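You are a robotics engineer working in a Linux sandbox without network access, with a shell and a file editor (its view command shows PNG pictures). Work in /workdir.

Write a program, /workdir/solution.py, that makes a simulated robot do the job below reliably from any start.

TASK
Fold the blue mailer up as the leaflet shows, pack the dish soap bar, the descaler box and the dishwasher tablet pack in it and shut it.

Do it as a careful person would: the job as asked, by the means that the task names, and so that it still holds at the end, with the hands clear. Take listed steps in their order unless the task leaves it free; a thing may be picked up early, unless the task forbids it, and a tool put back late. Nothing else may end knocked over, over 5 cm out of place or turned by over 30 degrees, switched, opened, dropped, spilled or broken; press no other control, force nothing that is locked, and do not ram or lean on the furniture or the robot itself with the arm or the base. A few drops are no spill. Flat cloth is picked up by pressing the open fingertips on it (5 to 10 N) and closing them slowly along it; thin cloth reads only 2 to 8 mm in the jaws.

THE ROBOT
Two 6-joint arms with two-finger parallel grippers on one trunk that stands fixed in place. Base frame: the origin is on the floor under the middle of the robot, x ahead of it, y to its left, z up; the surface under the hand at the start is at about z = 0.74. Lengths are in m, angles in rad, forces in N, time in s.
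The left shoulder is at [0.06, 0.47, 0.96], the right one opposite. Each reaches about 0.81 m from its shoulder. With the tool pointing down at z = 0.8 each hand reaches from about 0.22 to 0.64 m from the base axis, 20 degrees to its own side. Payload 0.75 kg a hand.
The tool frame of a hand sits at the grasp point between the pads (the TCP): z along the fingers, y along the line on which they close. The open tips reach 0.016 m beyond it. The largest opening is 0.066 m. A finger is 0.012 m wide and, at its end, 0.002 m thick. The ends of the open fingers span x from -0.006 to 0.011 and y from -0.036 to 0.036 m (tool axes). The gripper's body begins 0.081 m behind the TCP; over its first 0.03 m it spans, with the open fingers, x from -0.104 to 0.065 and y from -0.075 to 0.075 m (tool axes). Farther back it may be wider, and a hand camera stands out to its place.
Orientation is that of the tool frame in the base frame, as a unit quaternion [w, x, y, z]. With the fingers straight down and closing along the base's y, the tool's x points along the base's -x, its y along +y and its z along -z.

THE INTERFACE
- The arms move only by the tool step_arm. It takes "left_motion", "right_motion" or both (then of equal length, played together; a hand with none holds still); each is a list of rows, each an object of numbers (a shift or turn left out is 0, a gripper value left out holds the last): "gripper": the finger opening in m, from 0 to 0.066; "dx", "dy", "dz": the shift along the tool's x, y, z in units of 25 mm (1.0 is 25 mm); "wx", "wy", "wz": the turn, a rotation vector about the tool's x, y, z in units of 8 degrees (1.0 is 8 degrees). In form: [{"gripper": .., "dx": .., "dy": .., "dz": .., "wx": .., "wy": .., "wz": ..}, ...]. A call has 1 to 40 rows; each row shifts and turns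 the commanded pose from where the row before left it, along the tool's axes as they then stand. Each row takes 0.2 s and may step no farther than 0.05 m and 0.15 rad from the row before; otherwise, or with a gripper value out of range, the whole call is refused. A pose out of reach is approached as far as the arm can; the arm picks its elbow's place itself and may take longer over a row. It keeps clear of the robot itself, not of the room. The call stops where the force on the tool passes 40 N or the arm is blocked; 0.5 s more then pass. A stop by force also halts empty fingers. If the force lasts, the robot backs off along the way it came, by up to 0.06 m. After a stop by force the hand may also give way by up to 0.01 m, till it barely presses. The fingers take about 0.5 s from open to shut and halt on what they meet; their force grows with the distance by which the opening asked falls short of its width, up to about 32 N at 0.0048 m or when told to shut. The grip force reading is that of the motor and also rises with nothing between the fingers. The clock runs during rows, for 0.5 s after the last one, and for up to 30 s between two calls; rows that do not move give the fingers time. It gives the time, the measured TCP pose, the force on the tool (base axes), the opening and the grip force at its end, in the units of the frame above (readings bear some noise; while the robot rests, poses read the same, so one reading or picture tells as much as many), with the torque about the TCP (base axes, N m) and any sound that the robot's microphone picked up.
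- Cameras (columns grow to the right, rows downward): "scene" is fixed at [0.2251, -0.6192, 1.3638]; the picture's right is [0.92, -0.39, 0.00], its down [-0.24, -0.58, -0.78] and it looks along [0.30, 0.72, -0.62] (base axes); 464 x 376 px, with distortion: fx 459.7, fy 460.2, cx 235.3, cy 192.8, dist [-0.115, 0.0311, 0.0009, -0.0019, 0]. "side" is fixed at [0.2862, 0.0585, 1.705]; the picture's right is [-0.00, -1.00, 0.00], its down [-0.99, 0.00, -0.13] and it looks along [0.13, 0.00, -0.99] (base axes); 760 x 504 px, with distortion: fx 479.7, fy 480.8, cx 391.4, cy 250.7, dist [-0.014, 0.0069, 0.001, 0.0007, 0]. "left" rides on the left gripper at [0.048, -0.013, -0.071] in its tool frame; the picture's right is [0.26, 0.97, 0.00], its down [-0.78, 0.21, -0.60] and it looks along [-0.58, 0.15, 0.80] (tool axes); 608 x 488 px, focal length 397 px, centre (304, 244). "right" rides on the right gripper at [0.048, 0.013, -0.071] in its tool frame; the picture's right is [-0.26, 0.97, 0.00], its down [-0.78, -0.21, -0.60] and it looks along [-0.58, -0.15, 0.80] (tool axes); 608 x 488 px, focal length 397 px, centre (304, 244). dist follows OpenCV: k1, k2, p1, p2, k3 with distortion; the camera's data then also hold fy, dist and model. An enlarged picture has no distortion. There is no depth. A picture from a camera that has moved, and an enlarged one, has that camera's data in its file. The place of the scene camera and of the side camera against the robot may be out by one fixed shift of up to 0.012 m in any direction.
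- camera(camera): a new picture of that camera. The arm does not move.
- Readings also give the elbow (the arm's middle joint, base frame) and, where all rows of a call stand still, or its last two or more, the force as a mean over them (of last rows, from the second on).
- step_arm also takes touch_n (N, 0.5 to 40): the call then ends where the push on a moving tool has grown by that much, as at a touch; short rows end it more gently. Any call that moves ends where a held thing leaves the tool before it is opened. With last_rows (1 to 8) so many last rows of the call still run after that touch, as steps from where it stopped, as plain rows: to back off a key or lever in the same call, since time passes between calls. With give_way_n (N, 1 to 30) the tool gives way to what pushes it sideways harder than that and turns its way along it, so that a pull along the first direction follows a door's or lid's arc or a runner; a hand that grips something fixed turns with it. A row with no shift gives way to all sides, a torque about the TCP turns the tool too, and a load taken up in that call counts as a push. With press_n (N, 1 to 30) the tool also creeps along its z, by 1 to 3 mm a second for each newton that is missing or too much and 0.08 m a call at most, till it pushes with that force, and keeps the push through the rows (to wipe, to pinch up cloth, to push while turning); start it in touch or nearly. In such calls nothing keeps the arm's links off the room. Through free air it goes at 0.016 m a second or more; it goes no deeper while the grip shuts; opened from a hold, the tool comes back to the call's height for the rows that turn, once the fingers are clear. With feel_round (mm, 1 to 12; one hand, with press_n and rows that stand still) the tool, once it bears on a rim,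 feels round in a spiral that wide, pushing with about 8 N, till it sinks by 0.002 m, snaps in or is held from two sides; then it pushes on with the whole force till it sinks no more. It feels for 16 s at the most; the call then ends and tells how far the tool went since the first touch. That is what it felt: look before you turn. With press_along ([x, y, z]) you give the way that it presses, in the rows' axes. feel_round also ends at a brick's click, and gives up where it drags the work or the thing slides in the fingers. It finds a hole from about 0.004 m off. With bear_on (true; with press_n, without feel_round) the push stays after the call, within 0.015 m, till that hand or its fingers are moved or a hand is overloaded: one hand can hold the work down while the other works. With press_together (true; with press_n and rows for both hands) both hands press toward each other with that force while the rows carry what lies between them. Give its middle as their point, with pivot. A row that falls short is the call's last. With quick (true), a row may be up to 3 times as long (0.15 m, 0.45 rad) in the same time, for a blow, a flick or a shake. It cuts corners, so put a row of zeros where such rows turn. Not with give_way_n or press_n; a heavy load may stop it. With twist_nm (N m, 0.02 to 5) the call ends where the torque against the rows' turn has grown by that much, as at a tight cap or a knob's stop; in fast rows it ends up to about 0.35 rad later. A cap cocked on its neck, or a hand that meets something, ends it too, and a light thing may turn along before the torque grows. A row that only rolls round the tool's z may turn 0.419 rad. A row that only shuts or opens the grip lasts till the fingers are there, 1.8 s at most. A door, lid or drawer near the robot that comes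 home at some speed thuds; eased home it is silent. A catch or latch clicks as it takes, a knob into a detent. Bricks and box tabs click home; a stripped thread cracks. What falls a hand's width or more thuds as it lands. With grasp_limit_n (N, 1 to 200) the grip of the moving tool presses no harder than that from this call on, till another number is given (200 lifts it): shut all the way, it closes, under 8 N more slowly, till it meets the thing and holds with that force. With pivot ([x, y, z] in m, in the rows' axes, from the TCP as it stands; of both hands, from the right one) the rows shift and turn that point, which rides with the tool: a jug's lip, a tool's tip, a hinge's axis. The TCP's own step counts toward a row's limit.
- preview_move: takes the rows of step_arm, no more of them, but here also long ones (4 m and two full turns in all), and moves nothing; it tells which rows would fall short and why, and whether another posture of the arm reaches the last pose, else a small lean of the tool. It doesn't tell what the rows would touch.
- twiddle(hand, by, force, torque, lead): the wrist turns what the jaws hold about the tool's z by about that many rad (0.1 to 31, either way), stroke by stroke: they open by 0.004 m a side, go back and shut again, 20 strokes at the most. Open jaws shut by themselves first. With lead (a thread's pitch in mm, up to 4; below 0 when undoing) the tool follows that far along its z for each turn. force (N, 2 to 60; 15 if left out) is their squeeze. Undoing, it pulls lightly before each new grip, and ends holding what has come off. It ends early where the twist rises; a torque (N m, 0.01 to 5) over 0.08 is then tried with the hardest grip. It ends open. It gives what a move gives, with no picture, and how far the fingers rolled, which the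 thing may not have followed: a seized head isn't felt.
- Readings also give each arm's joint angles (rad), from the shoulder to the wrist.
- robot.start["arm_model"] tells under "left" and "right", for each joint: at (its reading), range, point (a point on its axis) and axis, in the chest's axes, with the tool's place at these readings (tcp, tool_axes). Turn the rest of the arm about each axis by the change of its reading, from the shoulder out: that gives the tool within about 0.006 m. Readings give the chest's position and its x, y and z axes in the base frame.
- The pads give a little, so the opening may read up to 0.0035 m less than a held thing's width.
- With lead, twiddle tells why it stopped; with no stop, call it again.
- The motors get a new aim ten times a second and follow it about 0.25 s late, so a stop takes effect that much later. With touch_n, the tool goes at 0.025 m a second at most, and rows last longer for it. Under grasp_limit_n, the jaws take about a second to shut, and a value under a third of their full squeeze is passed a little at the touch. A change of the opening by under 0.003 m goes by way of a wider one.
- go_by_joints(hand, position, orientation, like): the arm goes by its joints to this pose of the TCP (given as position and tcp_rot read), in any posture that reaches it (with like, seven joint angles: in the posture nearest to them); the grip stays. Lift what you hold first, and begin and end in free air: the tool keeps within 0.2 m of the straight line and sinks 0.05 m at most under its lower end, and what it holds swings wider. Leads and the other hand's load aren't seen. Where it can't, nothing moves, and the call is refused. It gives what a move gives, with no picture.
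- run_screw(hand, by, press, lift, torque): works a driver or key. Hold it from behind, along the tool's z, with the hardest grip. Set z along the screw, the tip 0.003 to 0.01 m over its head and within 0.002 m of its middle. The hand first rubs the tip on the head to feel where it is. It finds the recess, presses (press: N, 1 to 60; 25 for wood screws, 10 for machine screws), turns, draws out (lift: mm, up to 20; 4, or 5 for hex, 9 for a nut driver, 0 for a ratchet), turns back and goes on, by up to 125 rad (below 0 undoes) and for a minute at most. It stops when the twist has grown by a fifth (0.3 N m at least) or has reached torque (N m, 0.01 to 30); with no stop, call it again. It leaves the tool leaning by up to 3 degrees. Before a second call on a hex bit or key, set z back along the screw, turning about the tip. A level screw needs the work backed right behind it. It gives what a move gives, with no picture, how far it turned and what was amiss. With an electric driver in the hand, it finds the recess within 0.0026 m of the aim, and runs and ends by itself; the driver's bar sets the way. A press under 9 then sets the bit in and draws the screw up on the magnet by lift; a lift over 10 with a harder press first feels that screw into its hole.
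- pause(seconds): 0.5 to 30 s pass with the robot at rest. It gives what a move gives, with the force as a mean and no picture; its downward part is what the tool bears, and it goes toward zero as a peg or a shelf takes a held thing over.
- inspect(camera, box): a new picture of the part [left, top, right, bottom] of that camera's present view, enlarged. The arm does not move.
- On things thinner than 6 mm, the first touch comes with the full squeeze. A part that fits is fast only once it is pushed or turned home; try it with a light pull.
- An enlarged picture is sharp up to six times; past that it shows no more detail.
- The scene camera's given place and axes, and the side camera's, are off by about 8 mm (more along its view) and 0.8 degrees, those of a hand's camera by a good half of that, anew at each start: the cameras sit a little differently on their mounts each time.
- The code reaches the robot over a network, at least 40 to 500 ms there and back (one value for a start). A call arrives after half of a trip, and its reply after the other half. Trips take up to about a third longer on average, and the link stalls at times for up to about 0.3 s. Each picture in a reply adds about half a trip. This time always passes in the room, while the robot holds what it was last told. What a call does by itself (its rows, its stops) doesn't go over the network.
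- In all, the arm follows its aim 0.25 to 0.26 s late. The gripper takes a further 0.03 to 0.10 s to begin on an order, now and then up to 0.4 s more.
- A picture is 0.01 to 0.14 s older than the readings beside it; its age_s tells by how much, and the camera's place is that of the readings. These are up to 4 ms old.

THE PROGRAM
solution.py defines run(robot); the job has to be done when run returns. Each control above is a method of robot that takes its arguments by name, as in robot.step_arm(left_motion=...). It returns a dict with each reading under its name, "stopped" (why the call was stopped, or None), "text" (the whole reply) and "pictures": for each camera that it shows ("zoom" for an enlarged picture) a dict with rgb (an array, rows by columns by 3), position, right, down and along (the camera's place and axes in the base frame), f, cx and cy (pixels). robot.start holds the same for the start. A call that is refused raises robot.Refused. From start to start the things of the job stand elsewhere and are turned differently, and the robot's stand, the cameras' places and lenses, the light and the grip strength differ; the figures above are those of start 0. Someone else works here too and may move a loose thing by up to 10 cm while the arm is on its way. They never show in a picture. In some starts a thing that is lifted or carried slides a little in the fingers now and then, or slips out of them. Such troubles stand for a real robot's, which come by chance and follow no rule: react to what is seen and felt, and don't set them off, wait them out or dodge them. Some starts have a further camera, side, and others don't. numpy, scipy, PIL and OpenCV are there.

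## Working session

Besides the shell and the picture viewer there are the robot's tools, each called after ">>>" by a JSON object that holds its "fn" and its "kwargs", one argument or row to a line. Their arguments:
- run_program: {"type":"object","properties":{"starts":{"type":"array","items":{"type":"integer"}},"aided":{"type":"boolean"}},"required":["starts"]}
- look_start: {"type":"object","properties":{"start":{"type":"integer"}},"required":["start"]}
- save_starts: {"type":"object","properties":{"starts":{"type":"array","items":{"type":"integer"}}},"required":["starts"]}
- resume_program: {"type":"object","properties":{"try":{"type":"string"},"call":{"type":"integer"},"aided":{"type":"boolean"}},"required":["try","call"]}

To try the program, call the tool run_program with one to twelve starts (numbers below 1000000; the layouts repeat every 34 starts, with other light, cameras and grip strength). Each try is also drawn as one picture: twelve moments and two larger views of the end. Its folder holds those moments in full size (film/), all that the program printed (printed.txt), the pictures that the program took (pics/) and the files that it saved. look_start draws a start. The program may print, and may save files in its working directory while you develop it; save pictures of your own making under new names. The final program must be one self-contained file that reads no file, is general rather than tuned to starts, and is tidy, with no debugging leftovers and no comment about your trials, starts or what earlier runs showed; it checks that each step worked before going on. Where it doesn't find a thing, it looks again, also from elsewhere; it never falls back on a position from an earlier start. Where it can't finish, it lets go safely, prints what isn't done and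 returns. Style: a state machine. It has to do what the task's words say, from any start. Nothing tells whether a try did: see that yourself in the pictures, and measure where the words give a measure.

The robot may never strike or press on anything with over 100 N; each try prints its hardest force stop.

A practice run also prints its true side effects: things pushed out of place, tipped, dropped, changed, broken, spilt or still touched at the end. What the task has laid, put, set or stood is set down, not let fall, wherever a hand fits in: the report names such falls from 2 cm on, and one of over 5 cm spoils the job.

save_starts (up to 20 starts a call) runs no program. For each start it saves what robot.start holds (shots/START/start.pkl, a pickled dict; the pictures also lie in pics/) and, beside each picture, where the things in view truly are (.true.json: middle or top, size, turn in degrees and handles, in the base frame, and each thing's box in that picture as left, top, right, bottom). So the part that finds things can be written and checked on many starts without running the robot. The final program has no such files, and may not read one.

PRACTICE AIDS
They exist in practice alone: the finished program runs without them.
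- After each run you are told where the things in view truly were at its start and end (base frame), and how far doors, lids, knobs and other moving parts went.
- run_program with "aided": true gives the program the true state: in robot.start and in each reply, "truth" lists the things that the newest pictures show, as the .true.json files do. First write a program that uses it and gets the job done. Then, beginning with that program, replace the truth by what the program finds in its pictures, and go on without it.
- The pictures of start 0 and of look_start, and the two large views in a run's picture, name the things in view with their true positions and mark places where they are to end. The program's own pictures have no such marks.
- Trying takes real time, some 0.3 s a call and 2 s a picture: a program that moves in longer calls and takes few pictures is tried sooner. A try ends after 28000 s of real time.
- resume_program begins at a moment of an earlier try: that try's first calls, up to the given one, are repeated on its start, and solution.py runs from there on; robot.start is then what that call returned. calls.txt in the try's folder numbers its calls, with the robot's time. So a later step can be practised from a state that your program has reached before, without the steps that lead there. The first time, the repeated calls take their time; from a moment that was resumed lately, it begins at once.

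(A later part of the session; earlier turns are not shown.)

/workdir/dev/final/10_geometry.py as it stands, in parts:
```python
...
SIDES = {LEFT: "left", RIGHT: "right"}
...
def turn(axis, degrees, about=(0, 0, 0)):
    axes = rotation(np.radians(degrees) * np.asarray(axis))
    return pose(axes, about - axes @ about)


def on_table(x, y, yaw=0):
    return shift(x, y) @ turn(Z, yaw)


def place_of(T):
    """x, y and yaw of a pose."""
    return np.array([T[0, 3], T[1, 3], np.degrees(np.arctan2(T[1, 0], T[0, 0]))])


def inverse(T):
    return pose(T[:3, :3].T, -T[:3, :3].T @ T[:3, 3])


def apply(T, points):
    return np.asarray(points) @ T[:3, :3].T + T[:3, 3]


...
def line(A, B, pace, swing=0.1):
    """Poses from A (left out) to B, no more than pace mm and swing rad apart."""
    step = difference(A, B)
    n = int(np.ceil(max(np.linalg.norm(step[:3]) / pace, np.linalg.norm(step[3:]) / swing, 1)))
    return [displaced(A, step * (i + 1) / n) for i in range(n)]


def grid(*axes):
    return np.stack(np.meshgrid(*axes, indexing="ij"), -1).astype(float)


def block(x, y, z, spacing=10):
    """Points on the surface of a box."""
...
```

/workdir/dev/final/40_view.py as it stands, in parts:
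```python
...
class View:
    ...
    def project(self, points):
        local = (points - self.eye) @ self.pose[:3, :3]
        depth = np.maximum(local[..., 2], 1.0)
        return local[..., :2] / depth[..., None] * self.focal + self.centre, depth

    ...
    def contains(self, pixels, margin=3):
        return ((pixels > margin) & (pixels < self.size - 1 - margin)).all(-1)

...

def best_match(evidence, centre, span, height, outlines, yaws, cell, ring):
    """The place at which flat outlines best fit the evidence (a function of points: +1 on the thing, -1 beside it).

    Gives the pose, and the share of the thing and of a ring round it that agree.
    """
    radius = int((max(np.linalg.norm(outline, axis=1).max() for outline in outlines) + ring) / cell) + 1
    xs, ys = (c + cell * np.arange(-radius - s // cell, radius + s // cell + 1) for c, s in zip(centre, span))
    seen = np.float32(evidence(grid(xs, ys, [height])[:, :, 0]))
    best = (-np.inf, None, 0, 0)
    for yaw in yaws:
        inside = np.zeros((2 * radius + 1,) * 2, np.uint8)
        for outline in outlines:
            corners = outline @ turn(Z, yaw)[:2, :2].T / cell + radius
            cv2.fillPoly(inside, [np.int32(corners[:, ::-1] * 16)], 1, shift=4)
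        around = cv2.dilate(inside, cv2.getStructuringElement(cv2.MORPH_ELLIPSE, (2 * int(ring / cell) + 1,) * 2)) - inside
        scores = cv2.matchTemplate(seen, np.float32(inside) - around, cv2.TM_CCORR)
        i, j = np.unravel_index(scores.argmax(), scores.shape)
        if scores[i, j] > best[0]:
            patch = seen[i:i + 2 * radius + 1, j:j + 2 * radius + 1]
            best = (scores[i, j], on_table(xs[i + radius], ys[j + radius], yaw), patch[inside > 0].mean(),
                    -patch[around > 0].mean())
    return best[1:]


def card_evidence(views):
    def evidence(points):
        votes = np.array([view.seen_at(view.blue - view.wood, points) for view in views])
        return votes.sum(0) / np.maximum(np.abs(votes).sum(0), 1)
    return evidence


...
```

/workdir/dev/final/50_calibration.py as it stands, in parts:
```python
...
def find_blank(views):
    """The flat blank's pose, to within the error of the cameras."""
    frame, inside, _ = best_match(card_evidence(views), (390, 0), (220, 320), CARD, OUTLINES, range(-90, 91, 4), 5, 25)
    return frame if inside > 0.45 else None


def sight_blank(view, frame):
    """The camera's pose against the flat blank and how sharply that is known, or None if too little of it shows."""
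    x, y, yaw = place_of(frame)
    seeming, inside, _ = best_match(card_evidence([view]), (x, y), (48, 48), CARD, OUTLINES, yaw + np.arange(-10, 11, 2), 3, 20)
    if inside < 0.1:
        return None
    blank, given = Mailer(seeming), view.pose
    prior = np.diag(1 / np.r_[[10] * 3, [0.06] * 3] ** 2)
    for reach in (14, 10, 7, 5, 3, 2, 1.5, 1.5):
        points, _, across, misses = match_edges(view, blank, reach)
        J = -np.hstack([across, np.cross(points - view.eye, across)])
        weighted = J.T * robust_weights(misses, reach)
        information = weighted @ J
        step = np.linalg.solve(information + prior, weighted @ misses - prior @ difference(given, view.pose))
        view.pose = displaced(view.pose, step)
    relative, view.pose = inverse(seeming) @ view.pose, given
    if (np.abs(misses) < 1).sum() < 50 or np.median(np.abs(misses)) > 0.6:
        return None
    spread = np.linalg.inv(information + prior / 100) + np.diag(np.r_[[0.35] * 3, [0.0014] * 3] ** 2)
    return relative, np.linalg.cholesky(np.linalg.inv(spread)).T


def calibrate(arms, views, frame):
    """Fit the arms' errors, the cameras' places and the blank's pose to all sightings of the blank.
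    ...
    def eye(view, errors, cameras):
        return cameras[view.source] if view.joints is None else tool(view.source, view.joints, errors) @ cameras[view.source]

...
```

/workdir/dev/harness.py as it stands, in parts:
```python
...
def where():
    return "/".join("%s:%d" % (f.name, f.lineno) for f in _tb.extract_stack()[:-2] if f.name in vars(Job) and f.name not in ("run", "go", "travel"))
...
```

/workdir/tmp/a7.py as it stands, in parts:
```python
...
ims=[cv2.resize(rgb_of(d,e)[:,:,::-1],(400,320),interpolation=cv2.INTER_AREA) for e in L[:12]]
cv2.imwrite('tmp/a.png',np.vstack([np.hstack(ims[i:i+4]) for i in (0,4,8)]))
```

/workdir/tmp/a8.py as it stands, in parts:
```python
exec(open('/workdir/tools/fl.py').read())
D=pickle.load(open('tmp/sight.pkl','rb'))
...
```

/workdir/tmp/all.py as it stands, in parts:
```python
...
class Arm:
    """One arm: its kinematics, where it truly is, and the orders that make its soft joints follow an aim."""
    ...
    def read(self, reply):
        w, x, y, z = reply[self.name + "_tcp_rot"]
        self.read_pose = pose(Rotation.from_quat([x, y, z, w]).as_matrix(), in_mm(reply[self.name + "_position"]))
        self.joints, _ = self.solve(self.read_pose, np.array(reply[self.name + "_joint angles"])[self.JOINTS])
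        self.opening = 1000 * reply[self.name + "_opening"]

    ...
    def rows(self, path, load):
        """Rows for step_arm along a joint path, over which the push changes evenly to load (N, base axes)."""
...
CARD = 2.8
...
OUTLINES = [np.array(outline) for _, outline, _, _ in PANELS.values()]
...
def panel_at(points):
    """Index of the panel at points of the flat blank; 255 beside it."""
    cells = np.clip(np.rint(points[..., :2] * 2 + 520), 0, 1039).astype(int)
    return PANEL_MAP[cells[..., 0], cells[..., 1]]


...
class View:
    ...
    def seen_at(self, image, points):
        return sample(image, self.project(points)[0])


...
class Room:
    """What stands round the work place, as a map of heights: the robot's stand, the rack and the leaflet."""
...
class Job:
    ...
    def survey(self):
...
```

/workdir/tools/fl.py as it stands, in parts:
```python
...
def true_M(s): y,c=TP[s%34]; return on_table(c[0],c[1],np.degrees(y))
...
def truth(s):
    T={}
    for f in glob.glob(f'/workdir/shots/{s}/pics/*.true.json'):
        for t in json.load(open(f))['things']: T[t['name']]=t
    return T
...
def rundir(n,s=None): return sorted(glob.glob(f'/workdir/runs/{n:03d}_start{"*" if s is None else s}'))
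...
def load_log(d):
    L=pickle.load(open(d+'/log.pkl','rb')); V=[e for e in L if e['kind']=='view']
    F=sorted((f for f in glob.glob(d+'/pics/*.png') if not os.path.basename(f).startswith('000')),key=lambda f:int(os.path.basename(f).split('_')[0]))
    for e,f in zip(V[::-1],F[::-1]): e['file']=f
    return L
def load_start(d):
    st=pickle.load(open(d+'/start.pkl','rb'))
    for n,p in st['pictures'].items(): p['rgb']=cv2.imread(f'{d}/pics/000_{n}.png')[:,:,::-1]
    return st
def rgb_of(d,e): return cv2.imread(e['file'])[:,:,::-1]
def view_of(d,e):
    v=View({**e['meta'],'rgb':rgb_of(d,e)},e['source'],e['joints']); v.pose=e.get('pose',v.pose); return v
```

```bash
cd /workdir; cat > tmp/a9.py <<'EOF'
exec(open('/workdir/tools/fl.py').read())
ims=[]; C={}
for d in rundir(64):
    s=int(d.split('start')[-1]); st=load_start(d); L=load_log(d); arms={k:Arm(st,k) for k in SIDES}
    V=[view_of(d,e) for e in L[:12]]; M=find_blank(V); M,ag=calibrate(arms,V,M); C[s]=([v.pose for v in V],M)
    G=grid(Room.XS,Room.YS,[0])[:,:,0]
    hand=sum(v.seen_at(v.wood,G) for v in V[:11]); side=V[11].seen_at(V[11].wood,G); bl=sum(v.seen_at(v.blue,G) for v in V[:11])
    im=np.uint8(np.stack([np.minimum(bl,2)*120,np.minimum(hand,3)*80,side*200],-1))[::-1,::-1]; im=cv2.resize(im,None,fx=2,fy=2,interpolation=0); cv2.putText(im,str(s),(5,20),0,.7,(255,255,255),2); ims.append(im)
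pickle.dump(C,open('tmp/survey.pkl','wb'))
cv2.imwrite('tmp/a.png',np.vstack([np.hstack(ims[i:i+3]) for i in (0,3,6,9)]))
EOF
export OMP_NUM_THREADS=1; time python3 tmp/a9.py
```

```text
real	0m57.437s
user	0m38.031s
sys	0m13.284s
```

View /workdir/tmp/a.png

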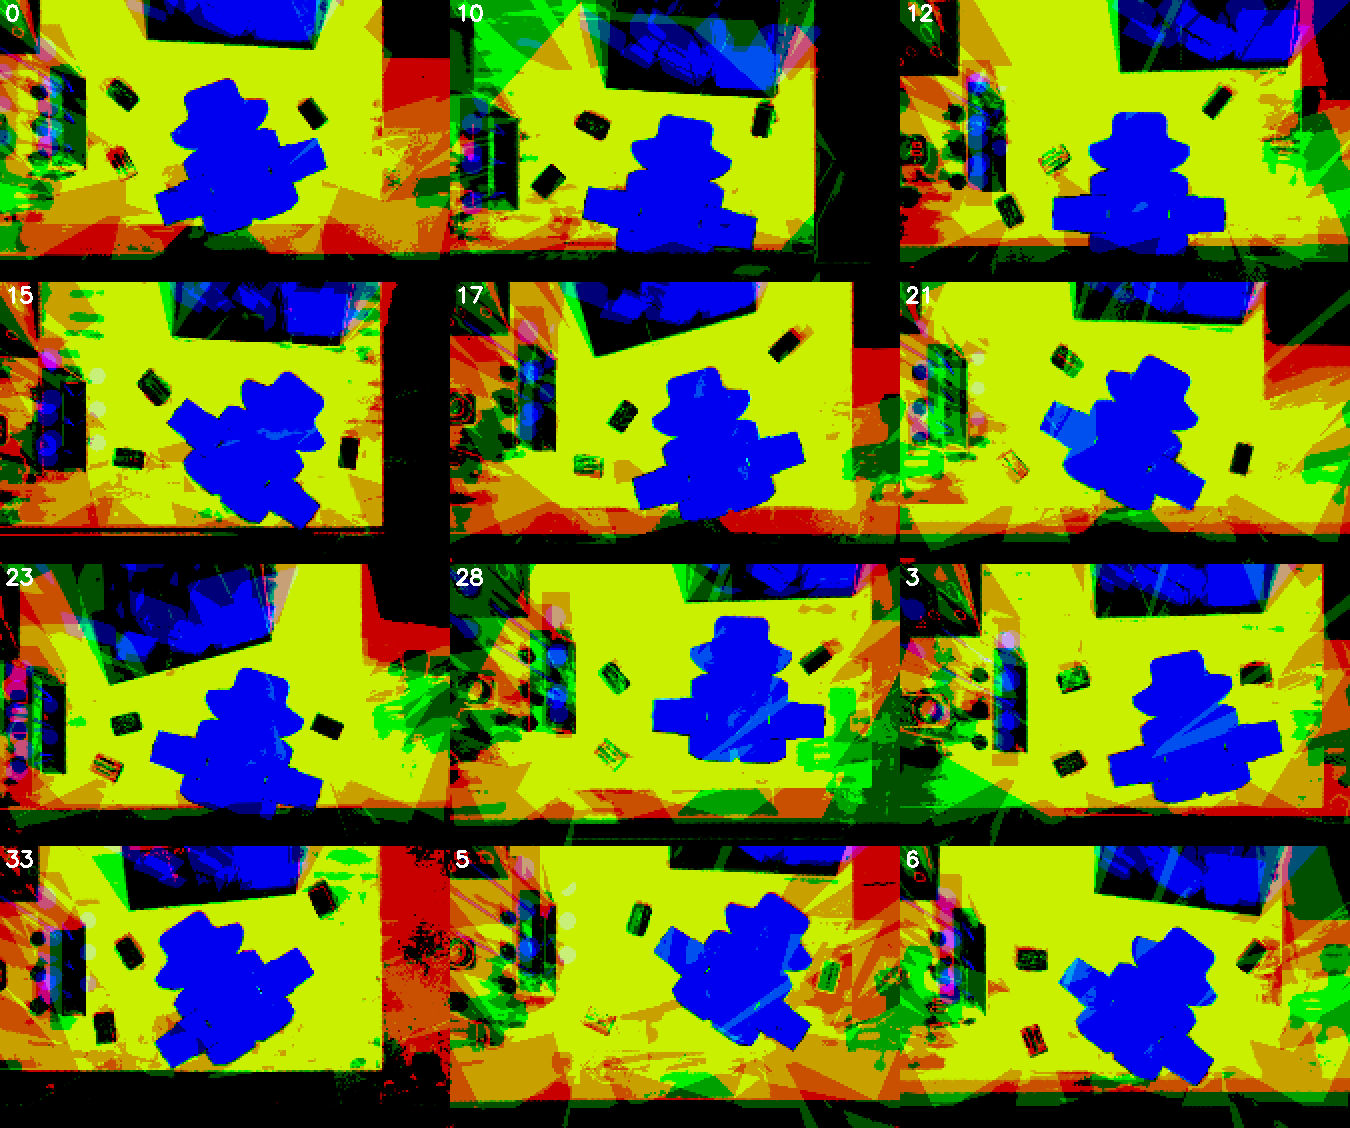

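```bash
cd /workdir; cat > tmp/a10.py <<'EOF'
exec(open('/workdir/tools/fl.py').read())
C=pickle.load(open('tmp/survey.pkl','rb')); rows=[]
G=grid(np.arange(100,801,2.5),np.arange(-560,561,2.5),[0])[:,:,0]
for s in (0,5,6,17,21,28):
    d=rundir(64,s)[0]; L=load_log(d); r=[]
    for i in (7,8,9,11):
        v=view_of(d,L[i]); v.pose=C[s][0][i]; rgb=rgb_of(d,L[i])
        r.append(np.stack([v.seen_at(np.ascontiguousarray(rgb[:,:,c]),G) for c in (2,1,0)],-1)[::-1,::-1])
    rows.append(np.hstack(r))
cv2.imwrite('tmp/a.png',np.vstack(rows))
EOF
export OMP_NUM_THREADS=1; time python3 tmp/a10.py
```

```text
real	0m2.586s
user	0m2.111s
sys	0m0.262s
```

View /workdir/tmp/a.png

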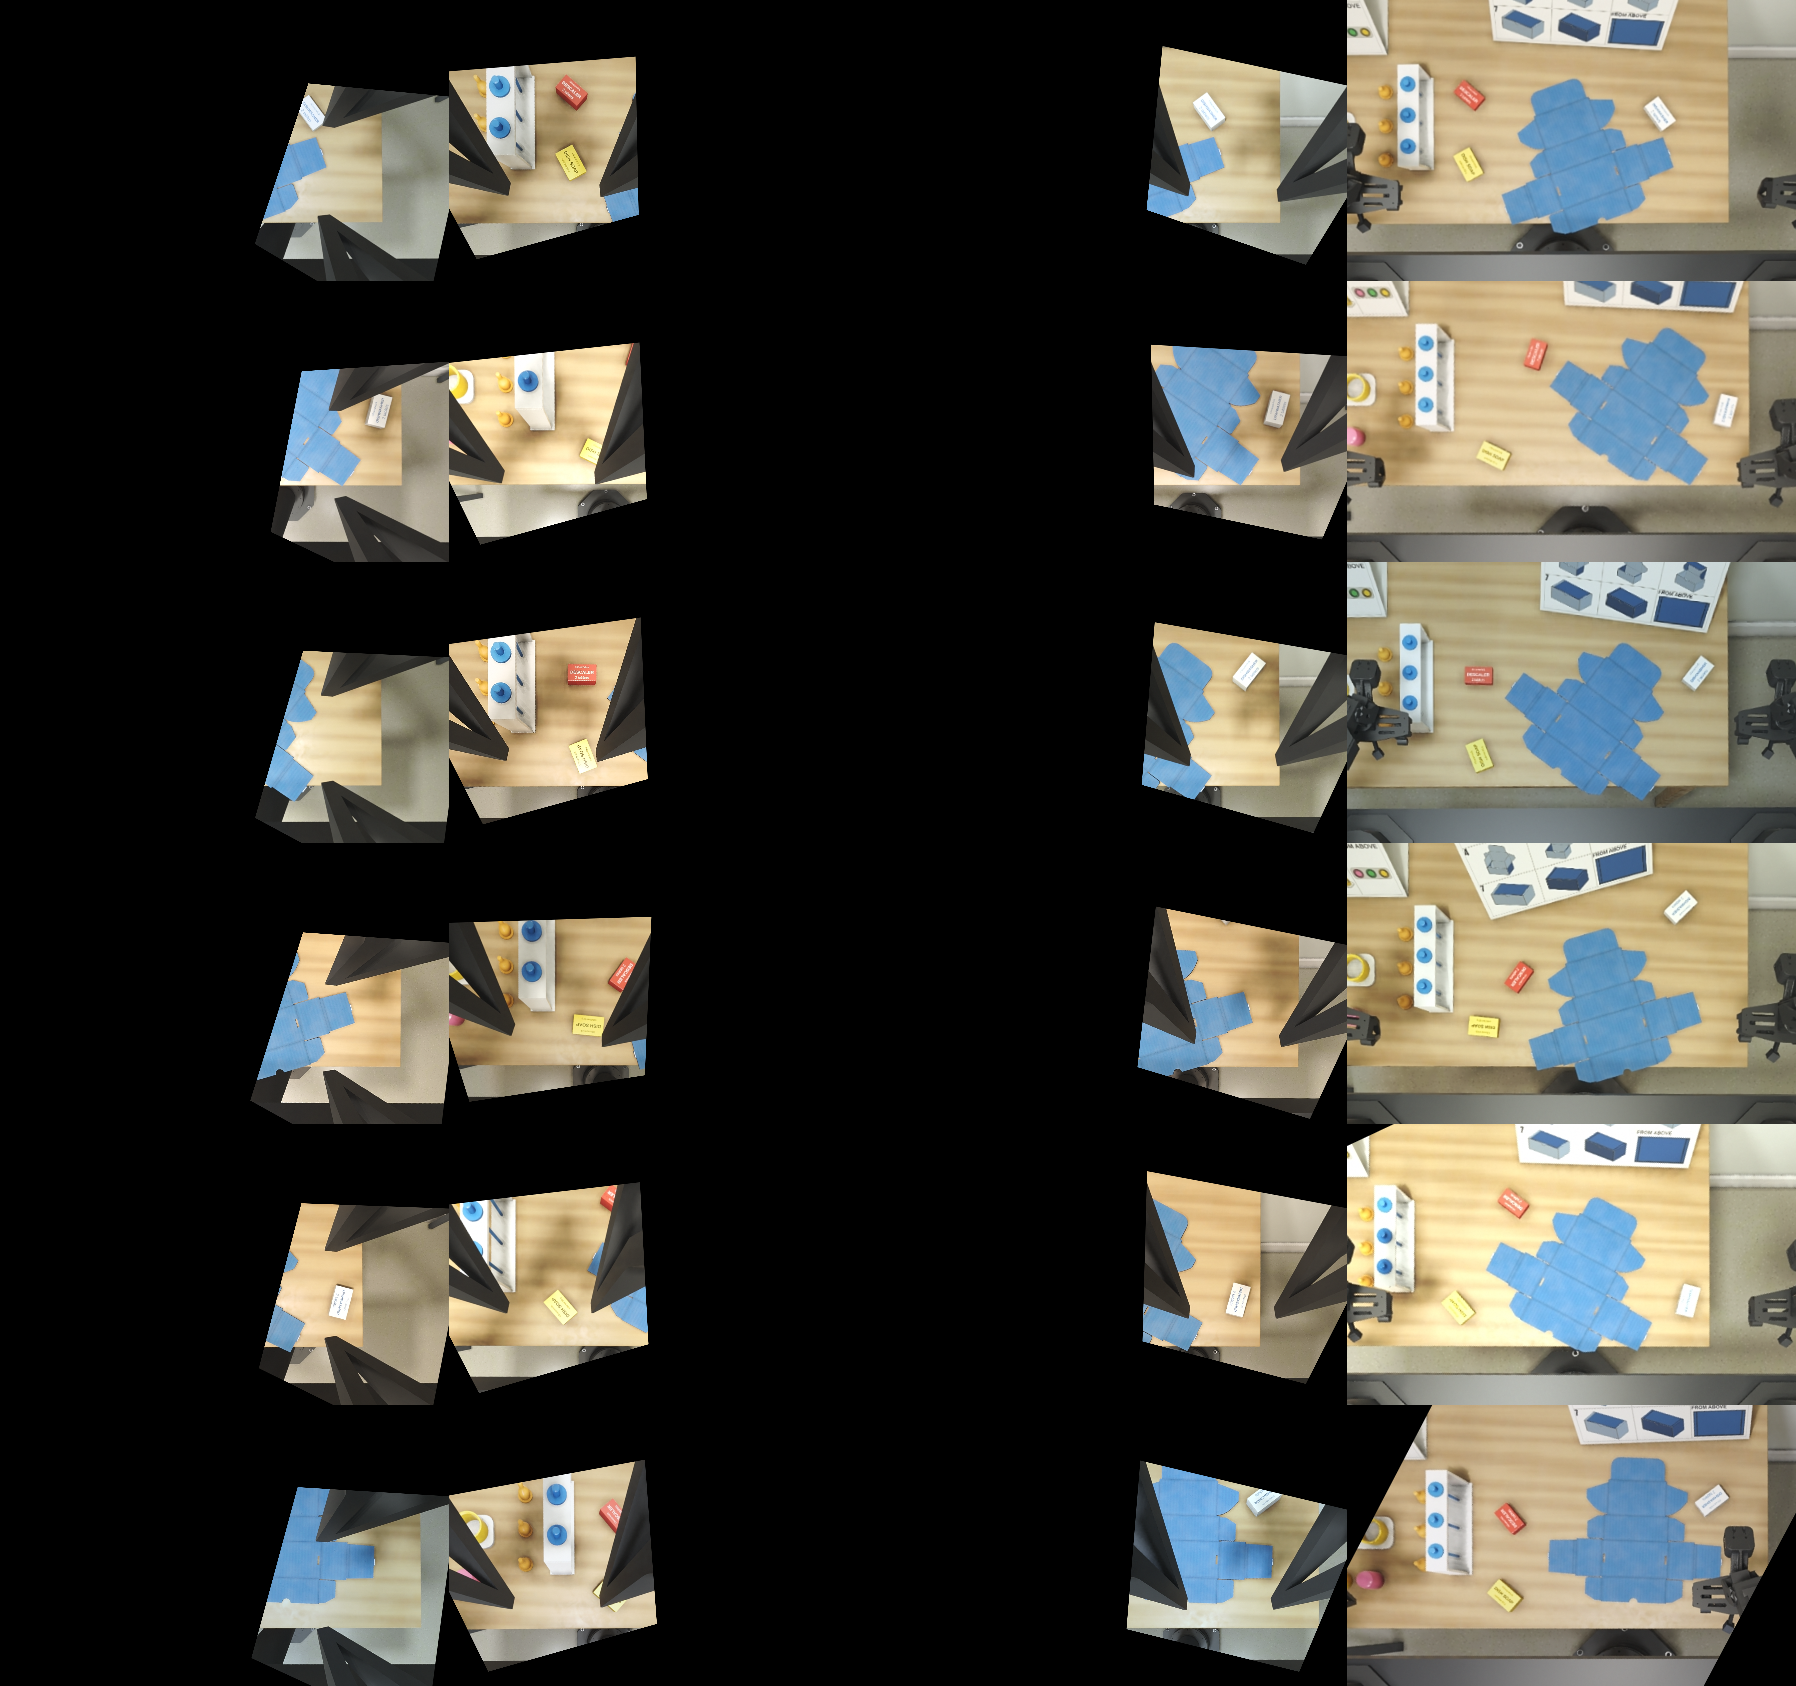

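```bash
cd /workdir; sed -n '/^class Body/,$p' dev/arm.py; grep -n "def tool\|def frame\|def best_joints" -A9 dev/*.py | grep -v "^dev/e" | cut -c1-220 | head -50
```

```text
class Body:
    def __init__(s,robot):
        s.robot=robot; s.r=robot.start; s.arm={h:Arm(robot.start,h) for h in HANDS}; s.log=[]
    def take(s,r):
        s.r=r
        for a in s.arm.values(): a.read(r)
        for k in r:
            if "sound" in k or "hear" in k: print("SOUND",k,r[k])
    def run(s,qs,grip={},load={},step=0.03,turn=0.11,**kw):
        qs={h:dense(v,s.arm[h],step,turn) for h,v in qs.items()}; n=max(map(len,qs.values())); rows={}
        n=max([n]+[int(np.linalg.norm(np.subtract(f,s.arm[h].load))/5)+1 for h,f in load.items()])
        for h,v in qs.items():
            rows[h+"_motion"]=s.arm[h].rows(v+[v[-1]]*(n-len(v)),load.get(h))
            if isinstance(grip.get(h),tuple):
                last,end=grip[h]
                for row,g in zip(rows[h+"_motion"],np.linspace(last,end,len(v)+1)[1:]):
                    if g==end or (abs(g-last)>=0.0032 and abs(g-end)>=0.0032): row["gripper"]=last=float(g)
            elif h in grip: rows[h+"_motion"][0]["gripper"]=grip[h]
        for i in range(0,n,40):
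            s.take(s.robot.step_arm(**{k:v[i:i+40] for k,v in rows.items()},**kw))
            if s.r["stopped"]:
                print("STOP",s.r["stopped"])
                for a in s.arm.values(): a.resync()
                if "held thing" in s.r["stopped"]: break
                raise RuntimeError("stopped")
        s.log.append(dict(q={h:(a.q,a.qd,a.qc) for h,a in s.arm.items()},r={k:v for k,v in s.r.items() if k!="pictures"}))
    def move(s,paths,step=0.02,**kw):
        qs={}
        for h,p in paths.items():
            a=s.arm[h]; A=a.aim; full=[]
            for B in (p if isinstance(p,list) else [p]): full+=line(A,B,step,0.1); A=B
            qs[h]=a.joints(full)
        s.run(qs,**kw)
    def swing(s,targets,**kw):
        qs={}
        for h,T in targets.items():
            a=s.arm[h]; qs[h]=[best_joints(a,T)]
        s.run(qs,**kw)
    def anchor(s,h,q):
        a=s.arm[h]; a.resync(); qc=a.order(q); T=a.kin.fk(qc); x,y,z,w=Rot.from_matrix(T[:3,:3]).as_quat()
        s.take(s.robot.go_by_joints(hand=h,position=list(map(float,T[:3,3])),orientation=[w,x,y,z],like=list(map(float,np.insert(qc,2,0)))))
        a.qc=qc; a.qd=q.copy()
    def learn(s,*hands):
        for h in hands:
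            a=s.arm[h]; a.trim=a.trim+np.where(np.abs(a.side)>0.9,0.5*(a.qd-a.q),0)
    def settle(s,*hands,n=2,tol=0.001):
        for _ in range(n):
            todo=[h for h in hands if np.linalg.norm(s.arm[h].T[:3,3]-s.arm[h].aim[:3,3])>tol]
            if not todo: break
            for h in todo:
                a=s.arm[h]; e=a.qd-a.q; s.learn(h); a.side=np.where(np.abs(e)>0.001,np.sign(e),0)
            s.run({h:[s.arm[h].qd] for h in todo})
    def pic(s,cam,box=None,label=""):
        r=s.robot.camera(camera=cam) if box is None else s.robot.inspect(camera=cam,box=box)
        p=r["pictures"][cam if box is None else "zoom"]
        s.log.append(dict(cam=cam,pic=p,label=label,T={h:a.T for h,a in s.arm.items()},q={h:(a.q,a.qd,a.qc) for h,a in s.arm.items()},g={h:a.opening for h,a in s.arm.items()},truth=r.get("truth")))
        return p
    def save(s): pickle.dump(s.log,open("log.pkl","wb"))
def best_joints(a,T):
    best=None
    for roll in (0,1.3,-1.3):
        for spin in (0,2,-2):
            q,e=a.solve(T,np.array([0.9,0.4,1.8,roll,0.9,spin]))
            if q[4]<0: q=q+[0,0,0,np.pi,-2*q[4],np.pi]
            q[[3,5]]=(q[[3,5]]+np.pi)%(2*np.pi)-np.pi; q,e=a.solve(T,q)
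            if e<1e-3 and a.kin.margin(q)>0.03: return q
    raise RuntimeError(f"{a.hand} cannot reach {np.round(T[:3,3],3)} {np.degrees(q).round()}")
TIP=np.array([0.0035,0,0.016])
def tool(tip,z,x,dy=0.0):
    """Tool pose with the fingertip (dy to the side, for an open hand) at tip; mm."""
    R=frame(z,x); return pose(R,np.asarray(tip,float)/1000-R@(TIP+[0,dy/1000,0]))
def sd(a): return np.sin(np.radians(a))
def cd(a): return np.cos(np.radians(a))
dev/arm.py:109:def best_joints(a,T):
dev/arm.py-110-    best=None
dev/arm.py-111-    for roll in (0,1.3,-1.3):
dev/arm.py-112-        for spin in (0,2,-2):
dev/arm.py-113-            q,e=a.solve(T,np.array([0.9,0.4,1.8,roll,0.9,spin]))
dev/arm.py-114-            if q[4]<0: q=q+[0,0,0,np.pi,-2*q[4],np.pi]
dev/arm.py-115-            q[[3,5]]=(q[[3,5]]+np.pi)%(2*np.pi)-np.pi; q,e=a.solve(T,q)
dev/arm.py-116-            if e<1e-3 and a.kin.margin(q)>0.03: return q
dev/arm.py-117-    raise RuntimeError(f"{a.hand} cannot reach {np.round(T[:3,3],3)} {np.degrees(q).round()}")
dev/arm.py-118-TIP=np.array([0.0035,0,0.016])
dev/arm.py:119:def tool(tip,z,x,dy=0.0):
dev/arm.py-120-    """Tool pose with the fingertip (dy to the side, for an open hand) at tip; mm."""
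dev/arm.py-121-    R=frame(z,x); return pose(R,np.asarray(tip,float)/1000-R@(TIP+[0,dy/1000,0]))
dev/arm.py-122-def sd(a): return np.sin(np.radians(a))
dev/arm.py-123-def cd(a): return np.cos(np.radians(a))
--
dev/base.py:13:def frame(z,x):
dev/base.py-14-    z=unit(z); x=np.asarray(x,float); x=unit(x-z*(x@z)); return np.stack([x,np.cross(z,x),z],1)
dev/base.py-15-def blend(A,B,s): return pose(A[:3,:3]@rotv(s*logr(A[:3,:3].T@B[:3,:3])),A[:3,3]+s*(B[:3,3]-A[:3,3]))
dev/base.py-16-def line(A,B,step=0.03,turn=0.13):
dev/base.py-17-    n=int(np.ceil(max(np.linalg.norm(B[:3,3]-A[:3,3])/step,np.linalg.norm(logr(A[:3,:3].T@B[:3,:3]))/turn,1)))
dev/base.py-18-    return [blend(A,B,(i+1)/n) for i in range(n)]
dev/base.py-19-class Raw:
dev/base.py-20-    def __init__(s,robot):
dev/base.py-21-        s.robot=robot; s.r=robot.start; s.cmd={h:read_pose(s.r,h) for h in HANDS}; s.log=[]
dev/base.py-22-    def play(s,paths,grip={},**kw):
```

```bash
cd /workdir; python3 - <<'EOF'
exec(open('/workdir/tools/fl.py').read())
T=truth(3)
for n,t in T.items():
    if 'mailer ' not in n or 'leaf' in n: print(n,{k:v for k,v in t.items() if k not in('name','box')})
print(T['blue mailer lid'])
for s in range(34):
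    T=truth(s); o=[]
    for n in ('dish soap bar','descaler box','dishwasher tablet pack'):
        if n not in T: o.append('-'); continue
        c=np.array(T[n]['centre'][:2])*1000; d=[np.linalg.norm(c-[60,470*k]) for k in (1,-1)]
        o.append('%4d %4d y%4d d%d'%(*c,T[n]['yaw'],min(d)))
    print(s,np.round(place_of(true_M(s))),' | '.join(o))
EOF
```

```text
blue mailer {'centre': [0.325, -0.175, 0.741], 'size': [0.166, 0.091, 0.003], 'yaw': -78.0, 'tilt': 0, 'foot_top_z': [0.74, 0.743]}
dish soap bar {'centre': [0.507, 0.131, 0.749], 'size': [0.072, 0.046, 0.018], 'yaw': 107.0, 'tilt': 0, 'foot_top_z': [0.74, 0.758]}
descaler box {'centre': [0.299, 0.141, 0.748], 'size': [0.068, 0.04, 0.017], 'yaw': -66.0, 'tilt': 0, 'foot_top_z': [0.74, 0.757]}
dishwasher tablet pack {'centre': [0.52, -0.321, 0.748], 'size': [0.074, 0.042, 0.017], 'yaw': -84.0, 'tilt': 0, 'foot_top_z': [0.74, 0.757]}Traceback (most recent call last):
  File "<stdin>", line 5, in <module>
KeyError: 'blue mailer lid'
```

```bash
cd /workdir; python3 - <<'EOF'
exec(open('/workdir/tools/fl.py').read())
print(list(truth(3)))
for s in range(34):
    T=truth(s); o=[]
    for n in ('dish soap bar','descaler box','dishwasher tablet pack'):
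        if n not in T: o.append('-'); continue
        c=np.array(T[n]['centre'][:2])*1000; d=[np.linalg.norm(c-[60,470*k]) for k in (1,-1)]
        o.append('%d %d y%d d%d'%(*c,T[n]['yaw'],min(d)))
    print(s,*np.int32(place_of(true_M(s))),'|',' | '.join(o))
EOF
```

```text
['blue mailer', 'dish soap bar', 'blue mailer inside', 'descaler box', 'dishwasher tablet pack', 'blue mailer left inner wall', 'blue mailer left wall top', 'blue mailer left back ear', 'blue mailer left outer wall', 'blue mailer right outer wall', 'blue mailer left lid wing', 'blue mailer right wall top', 'blue mailer right back ear', 'blue mailer right front ear', 'blue mailer back wall', 'blue mailer front wall']
0 347 -39 19 | 389 256 y-152 d392 | 560 254 y-131 d544 | 512 -218 y-144 d517
1 296 82 -27 | 368 366 y89 d325 | 473 339 y-22 d433 | 280 -183 y65 d361
2 390 38 -32 | 313 362 y-170 d275 | 430 323 y-21 d398 | 287 -225 y25 d333
3 325 -174 11 | 507 131 y107 d561 | 299 141 y-66 d406 | 520 -321 y-84 d483
4 357 -42 8 | 439 187 y149 d473 | 568 200 y-156 d575 | 530 -267 y-20 d511
5 447 -142 -35 | 365 192 y-116 d412 | 616 89 y-18 d674 | 476 -381 y-14 d425
6 364 -29 -37 | 316 228 y21 d352 | 515 229 y-91 d514 | 520 -316 y-39 d485
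7 297 -124 -1 | 611 66 y-21 d683 | 472 102 y74 d552 | 470 -347 y80 d428
8 352 -84 -5 | 407 223 y66 d425 | 475 98 y-68 d557 | 486 -310 y-120 d455
9 381 -39 -35 | 548 211 y44 d552 | 318 267 y-27 d328 | 563 -317 y29 d525
10 258 16 -10 | 347 318 y-43 d324 | 487 207 y-115 d501 | 500 -214 y-12 d509
11 353 -130 -15 | 408 202 y-9 d439 | 590 37 y111 d684 | 507 -372 y18 d457
12 270 -36 0 | 407 175 y123 d455 | 278 285 y27 d285 | 544 -233 y-39 d538
13 273 -18 -5 | 510 133 y13 d562 | 486 217 y145 d495 | 544 -261 y54 d527
14 393 -69 -9 | 365 248 y-129 d377 | 454 270 y73 d441 | 479 -317 y47 d446
15 346 -47 -38 | 535 175 y43 d559 | 360 237 y81 d379 | 373 -308 y-9 d352
16 308 38 4 | 298 343 y-11 d269 | 442 328 y25 d407 | 504 -159 y-23 d542
17 331 -111 16 | 340 214 y84 d379 | 463 128 y144 d528 | 637 -272 y134 d610
18 319 -55 20 | 514 158 y-79 d550 | 418 230 y90 d431 | 329 -335 y174 d300
19 318 86 0 | 541 253 y-144 d527 | 588 372 y105 d537 | 523 -177 y-153 d547
20 372 10 -1 | 585 118 y122 d632 | 558 219 y54 d557 | 462 -243 y-147 d461
21 366 7 -27 | 337 281 y41 d335 | 596 146 y53 d626 | 356 -287 y165 d348
22 304 25 0 | 287 337 y-31 d263 | 521 192 y-110 d538 | 476 -189 y-54 d502
23 284 -28 -17 | 292 293 y-115 d291 | 400 243 y104 d408 | 391 -255 y-114 d394
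24 391 60 -19 | 386 287 y-108 d373 | 592 206 y-100 d593 | 610 -163 y-76 d629
25 410 123 4 | 555 294 y-164 d525 | 541 393 y26 d487 | 551 -158 y-160 d581
26 299 -33 -13 | 544 171 y92 d568 | 509 270 y-156 d491 | 328 -313 y-129 d310
27 401 -59 -20 | 390 299 y-152 d371 | 604 176 y92 d618 | 614 -265 y-138 d590
28 415 -161 -2 | 324 159 y-132 d407 | 515 147 y40 d557 | 559 -353 y127 d512
29 371 -27 0 | 312 285 y25 d312 | 491 157 y-125 d532 | 589 -192 y-11 d597
30 359 -86 16 | 319 230 y-156 d353 | 474 220 y94 d483 | 537 -254 y70 d523
31 397 31 -9 | 529 196 y-142 d543 | 360 314 y-47 d338 | 516 -305 y-73 d484
32 349 -9 -30 | 318 257 y-157 d334 | 432 266 y9 d424 | 415 -294 y-25 d396
33 398 -26 33 | 347 296 y6 d335 | 535 235 y34 d529 | 661 -243 y-156 d642
```

```bash
cd /workdir; python3 - <<'EOF'
p='dev/final/40_view.py'; s=open(p).read()
a=s.index("def best_match("); b=s.index("def card_evidence")
s=s[:a]+'''def best_match(evidence, centre, span, height, shapes, cell, ring):
    """The place at which a flat shape ({yaw: outlines}) best fits the evidence.

    The evidence is a function of points: +1 on the thing, -1 beside it. Gives the pose, and how well the thing and a
    ring round it agree.
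    """
    size = max(np.linalg.norm(outline, axis=1).max() for outlines in shapes.values() for outline in outlines)
    radius = int((size + ring) / cell) + 1
    xs, ys = (c + cell * np.arange(-radius - s // cell, radius + s // cell + 1) for c, s in zip(centre, span))
    seen = np.float32(evidence(grid(xs, ys, [height])[:, :, 0]))
    best = (-np.inf, None, 0, 0)
    for yaw, outlines in shapes.items():
        inside = np.zeros((2 * radius + 1,) * 2, np.uint8)
        for outline in outlines:
            cv2.fillPoly(inside, [np.int32((outline[:, ::-1] / cell + radius) * 16)], 1, shift=4)
        around = cv2.dilate(inside, cv2.getStructuringElement(cv2.MORPH_ELLIPSE, (2 * int(ring / cell) + 1,) * 2)) - inside
        scores = cv2.matchTemplate(seen, np.float32(inside) - around, cv2.TM_CCORR)
        i, j = np.unravel_index(scores.argmax(), scores.shape)
        if scores[i, j] > best[0]:
            patch = seen[i:i + 2 * radius + 1, j:j + 2 * radius + 1]
            best = (scores[i, j], on_table(xs[i + radius], ys[j + radius], yaw), patch[inside > 0].mean(),
                    -patch[around > 0].mean())
    return best[1:]


def turned(outlines, yaws):
    return {yaw: [outline @ turn(Z, yaw)[:2, :2].T for outline in outlines] for yaw in yaws}


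'''+s[b:]
open(p,'w').write(s)
p='dev/final/50_calibration.py'; s=open(p).read()
s=s.replace("CARD, OUTLINES, range(-90, 91, 4), 5, 25)","CARD, turned(OUTLINES, range(-90, 91, 4)), 5, 25)")
s=s.replace("    seeming, inside, _ = best_match(card_evidence([view]), (x, y), (48, 48), CARD, OUTLINES, yaw + np.arange(-10, 11, 2), 3, 20)","    shapes = turned(OUTLINES, yaw + np.arange(-10, 11, 2))\n    seeming, inside, _ = best_match(card_evidence([view]), (x, y), (48, 48), CARD, shapes, 3, 20)")
open(p,'w').write(s)
EOF
cat > dev/final/55_items.py <<'EOF'
# ---------------------------------------------------------------- the things to pack

class Item:
    """A thing to pack: its size and colour, its place in the mailer, and where it was last seen."""

    def __init__(self, name, size, colour, berth):
        self.name, self.size, self.colour, self.berth = name, np.array(size, float), colour, np.array(berth, float)
        self.frame, self.packed = None, False

    def corners(self):
        return grid([-0.5, 0.5], [-0.5, 0.5], [0, 1]).reshape(-1, 3) * self.size

    def points(self, frame=None):
        length, width, height = self.size
        return apply(self.frame if frame is None else frame,
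                     block((-length / 2, length / 2), (-width / 2, width / 2), (0, height), 8))

    def evidence(self, view):
        own = {"yellow": (view.greenness - 0.33 * view.blueness > 0.13) & (view.blueness < 0.15) & (view.light > 0.5),
               "red": (view.greenness < -0.22) & (view.light > 0.2),
               "white": (view.blueness > 0.2) & (view.blueness < view.neutral + 0.25) & (view.light > 0.45)}[self.colour]
        return np.where(own, np.float32(1), -np.maximum(view.wood, view.blue))

    def search(self, views, centre, span):
        """Find the top face in several pictures at once; gives its pose, or None."""
        def evidence(points):
            votes = np.array([view.seen_at(self.evidence(view), points) for view in views])
            return votes.sum(0) / np.maximum(np.abs(votes).sum(0), 1)

        shapes = turned([self.corners()[[0, 2, 6, 4], :2]], range(0, 180, 6))
        frame, inside, around = best_match(evidence, centre, span, self.size[2], shapes, 3, 21)
        self.scores = inside, around
        return frame if inside > 0.4 and around > 0.3 else None

    def sight(self, view, near):
        """Fit the outline of the whole thing to one close picture; gives its pose, or None."""
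        image, height = self.evidence(view), self.size[2]
        x, y, yaw = place_of(near)
        for span, yaws, cell in ((24, range(-30, 31, 5), 2), (4, np.arange(-4, 4.1, 1), 0.5)):
            shapes = {}
            for angle in yaw + np.array(yaws):
                rays = apply(on_table(x, y, angle), self.corners()) - view.eye
                level = view.eye + rays * ((height - view.eye[2]) / rays[:, 2:])
                shapes[angle] = [cv2.convexHull(np.float32(level[:, :2] - [x, y]))[:, 0]]
            frame, inside, around = best_match(lambda points: view.seen_at(image, points), (x, y), (span, span), height,
                                               shapes, cell, 10)
            x, y, yaw = place_of(frame)
        self.scores = inside, around
        return frame if inside > 0.65 and around > 0.55 else None


def things_to_pack():
    return [Item("descaler box", (68, 40, 17), "red", (4, 24, CARD)),
            Item("dishwasher tablet pack", (74, 42, 17), "white", (4, -23, CARD)),
            Item("dish soap bar", (72, 46, 18), "yellow", (4, 0, CARD + 17))]


EOF
cat > tmp/b1.py <<'EOF'
exec(open('/workdir/tools/fl.py').read())
C=pickle.load(open('tmp/survey.pkl','rb'))
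for d in rundir(64):
    s=int(d.split('start')[-1]); L=load_log(d); V=[view_of(d,e) for e in L[:11]]
    for v,p in zip(V,C[s][0]): v.pose=p
    T=truth(s); B=true_M(s)@inverse(C[s][1]); o=[]; t=time.time()
    for it in things_to_pack():
        f=it.search(V,(470,10),(260,430)); tr=np.r_[np.array(T[it.name]['centre'][:2])*1000,T[it.name]['yaw']]
        if f is None: o.append('NONE %.2f %.2f'%it.scores); continue
        e=place_of(B@f)-tr; e[2]=(e[2]+90)%180-90; o.append('%s %.2f %.2f'%(np.int32(e),*it.scores))
        for v in V[:10]:
            if v.contains(v.project(f[:3,3])[0],40):
                g=it.sight(v,f)
                if g is not None: e=place_of(B@g)-tr; e[2]=(e[2]+90)%180-90; o.append('(%d %d %d)'%tuple(np.round(e)))
                else: o.append('(%.1f %.1f)'%it.scores)
        o.append('|')
    print(s,*o,'%.1fs'%(time.time()-t))
EOF
export OMP_NUM_THREADS=1; time python3 tmp/b1.py
```

```text
0 [-2 -3 -1] 0.71 0.78 (-1 -3 0) (-0.1 0.6) (3 -1 0) (0.4 0.5) (1 1 0) | [-1  0  0] 0.94 0.82 (2 -1 0) (0.2 0.2) (0.2 0.5) (2 2 0) (0 1 1) (1 0 0) | NONE 0.28 0.95 2.5s
10 [-3  0  1] 0.89 0.68 (-0.0 0.3) (-2 -2 1) (0.5 0.5) (0.8 0.3) (0.8 0.5) | [-4  0  0] 0.94 0.62 (-1 -1 -1) (-0.0 0.3) (0.7 0.5) (0 1 -1) (0.9 0.3) (-1 -2 0) | [ 1 -3  1] 0.82 0.93 (5 2 2) (1 -1 -1) | 2.6s
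12 [ 0  0 -3] 0.55 0.90 (0.5 0.9) (0.3 1.0) | [-1  3  2] 0.92 0.86 (1 -2 0) (0.3 0.2) (0.0 0.4) (3 2 0) (1 1 3) (1 0 0) | NONE -0.19 0.99 1.8s
15 [ 0  0 -9] 0.58 0.89 (0.6 0.4) (-0.0 0.3) (0.2 0.9) (1 0 1) | [0 1 2] 0.82 0.98 (0 1 0) (0 0 0) (-1 -1 0) | [-6  0 -1] 0.77 0.73 (-0.0 0.3) (-2 -4 -2) (0.8 0.4) (2 -1 0) (-1 1 0) | 2.3s
17 [-1 -2 -5] 0.67 0.76 (0.3 0.5) (0.6 0.7) (0 -1 1) (0.1 0.6) (0.6 0.6) | [-3  1 -7] 0.93 0.71 (2 -3 2) (0.7 0.5) (3 1 0) | NONE 0.23 0.93 2.1s
21 NONE -0.10 0.99 [-2  1 -2] 0.87 0.93 (-0.0 0.2) (-2 0 0) (-1 2 0) | NONE -0.24 1.00 0.8s
23 [-1  0  3] 0.70 0.87 (0.5 0.5) (0.6 0.7) (2 1 0) (-1 4 0) (0 2 0) | [0 0 0] 0.94 0.90 (-0.0 0.3) (0 1 0) (0 1 1) (1 0 0) | NONE -0.21 1.00 1.8s
28 NONE 0.39 0.80 [-2  3 -1] 0.85 0.85 (2 0 -1) (1 0 0) | NONE -0.30 1.00 0.8s
3 [ 1  0 -6] 0.64 0.78 (1 -2 1) (-0.0 0.5) (2 -1 1) | [-4  2  0] 0.76 0.80 (-0.0 0.6) (0 2 0) (-0.1 0.6) (-1 0 0) | NONE 0.29 0.82 1.6s
33 [-3 -3  7] 0.85 0.67 (-0.0 0.3) (0 0 0) (-0.0 0.5) (1 -1 1) (0.8 0.2) (-1 -1 1) | NONE 0.27 0.89 [ 1  0 -6] 0.75 0.98 (4 -3 0) (1 -1 0) | 1.6s
5 [-6  0  0] 0.49 0.67 (0 -1 -1) (-1 -1 1) (-1 -1 0) (0.2 0.4) (-0.1 0.6) | NONE -0.02 0.79 NONE -0.37 0.93 1.2s
6 [-3 -1  0] 0.76 0.67 (0.6 1.0) (0.2 0.6) (0.8 0.3) (0.7 0.5) (0.7 0.5) | NONE 0.35 0.99 [ 0 -5  2] 0.50 0.98 (-0.0 0.2) (-0.2 1.0) (-0.1 1.0) | 1.6s
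real	0m30.795s
user	0m24.123s
sys	0m4.710s
```

```bash
cd /workdir; cat > tmp/b2.py <<'EOF'
exec(open('/workdir/tools/fl.py').read())
C=pickle.load(open('tmp/survey.pkl','rb')); R={}; crops=[]
for d in rundir(64):
    s=int(d.split('start')[-1]); L=load_log(d); T=truth(s); B=C[s][1]@inverse(true_M(s))
    for e,p in zip(L[:12],C[s][0]):
        v=view_of(d,e); v.pose=p; rgb=rgb_of(d,e)
        for it in things_to_pack():
            F=B@on_table(*np.array(T[it.name]['centre'][:2])*1000,T[it.name]['yaw']); P=apply(F,grid(np.linspace(-.38,.38,12)*it.size[0],np.linspace(-.35,.35,8)*it.size[1],[it.size[2]]).reshape(-1,3))
            if not v.contains(v.project(P)[0]).all() or np.percentile(v.seen_at(v.light,P),30)<.35: continue
            R.setdefault(it.colour,[]).append([np.percentile(v.seen_at(m,P),q) for m,q in ((v.blueness,35),(v.greenness,35 if it.colour=='red' else 50),(v.light,60))]+[v.neutral,s])
        P=grid(np.arange(300,540,12),np.arange(-290,220,12),[0]).reshape(-1,3); P=P[v.contains(v.project(P)[0])]
        f=[v.seen_at(m,P) for m in (v.blueness,v.greenness,v.light)]; 
        loc=apply(inverse(C[s][1]),P); ok=(f[2]>.35)&np.all([panel_at(loc+o)==255 for o in ([9,0,0],[-9,0,0],[0,9,0],[0,-9,0])],0)
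        for it in things_to_pack(): ok&=np.linalg.norm(P[:,:2]-np.array(T[it.name]['centre'][:2])*1000,axis=1)>75
        R.setdefault('wood',[]).extend(np.c_[np.array(f).T,np.full(len(P),v.neutral),np.full(len(P),s)][ok][::3])
im=np.full((700,1500,3),255,np.uint8)
for n,col in (('wood',(0,90,160)),('yellow',(0,200,0)),('red',(0,0,255)),('white',(200,0,0))):
    for b,g,l,nn,s in R[n]:
        cv2.circle(im,(int(600+b*500),int(200-g*600)),1 if n=='wood' else 3,col,-1)
for x in np.arange(-1,1,.2): cv2.putText(im,'%.1f'%x,(int(600+x*500)-10,690),0,.5,0); cv2.line(im,(int(600+x*500),0),(int(600+x*500),675),(200,200,200))
for y in np.arange(-.7,.31,.1): cv2.putText(im,'%.1f'%y,(5,int(200-y*600)),0,.5,0); cv2.line(im,(40,int(200-y*600)),(1100,int(200-y*600)),(200,200,200))
cv2.imwrite('tmp/a.png',im[:,:1150]); pickle.dump(R,open('tmp/col.pkl','wb'))
for n in R: print(n,len(R[n]),np.round(np.percentile(np.array(R[n])[:,:4],[2,50,98],axis=0).T,2).tolist())
EOF
export OMP_NUM_THREADS=1; time python3 tmp/b2.py
```

```text
white 60 [[0.17, 0.4, 0.62], [0.07, 0.13, 0.21], [0.39, 1.35, 1.72], [0.36, 0.39, 0.58]]
wood 6132 [[-0.15, 0.0, 0.32], [-0.05, 0.0, 0.09], [0.38, 1.01, 1.21], [0.36, 0.38, 0.58]]
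red 61 [[-0.58, -0.33, 0.16], [-0.66, -0.42, -0.03], [0.41, 0.94, 1.18], [0.36, 0.36, 0.58]]
yellow 52 [[-0.63, -0.28, 0.31], [0.03, 0.08, 0.13], [0.92, 1.13, 1.46], [0.36, 0.37, 0.58]]
real	0m9.916s
user	0m6.354s
sys	0m0.678s
```

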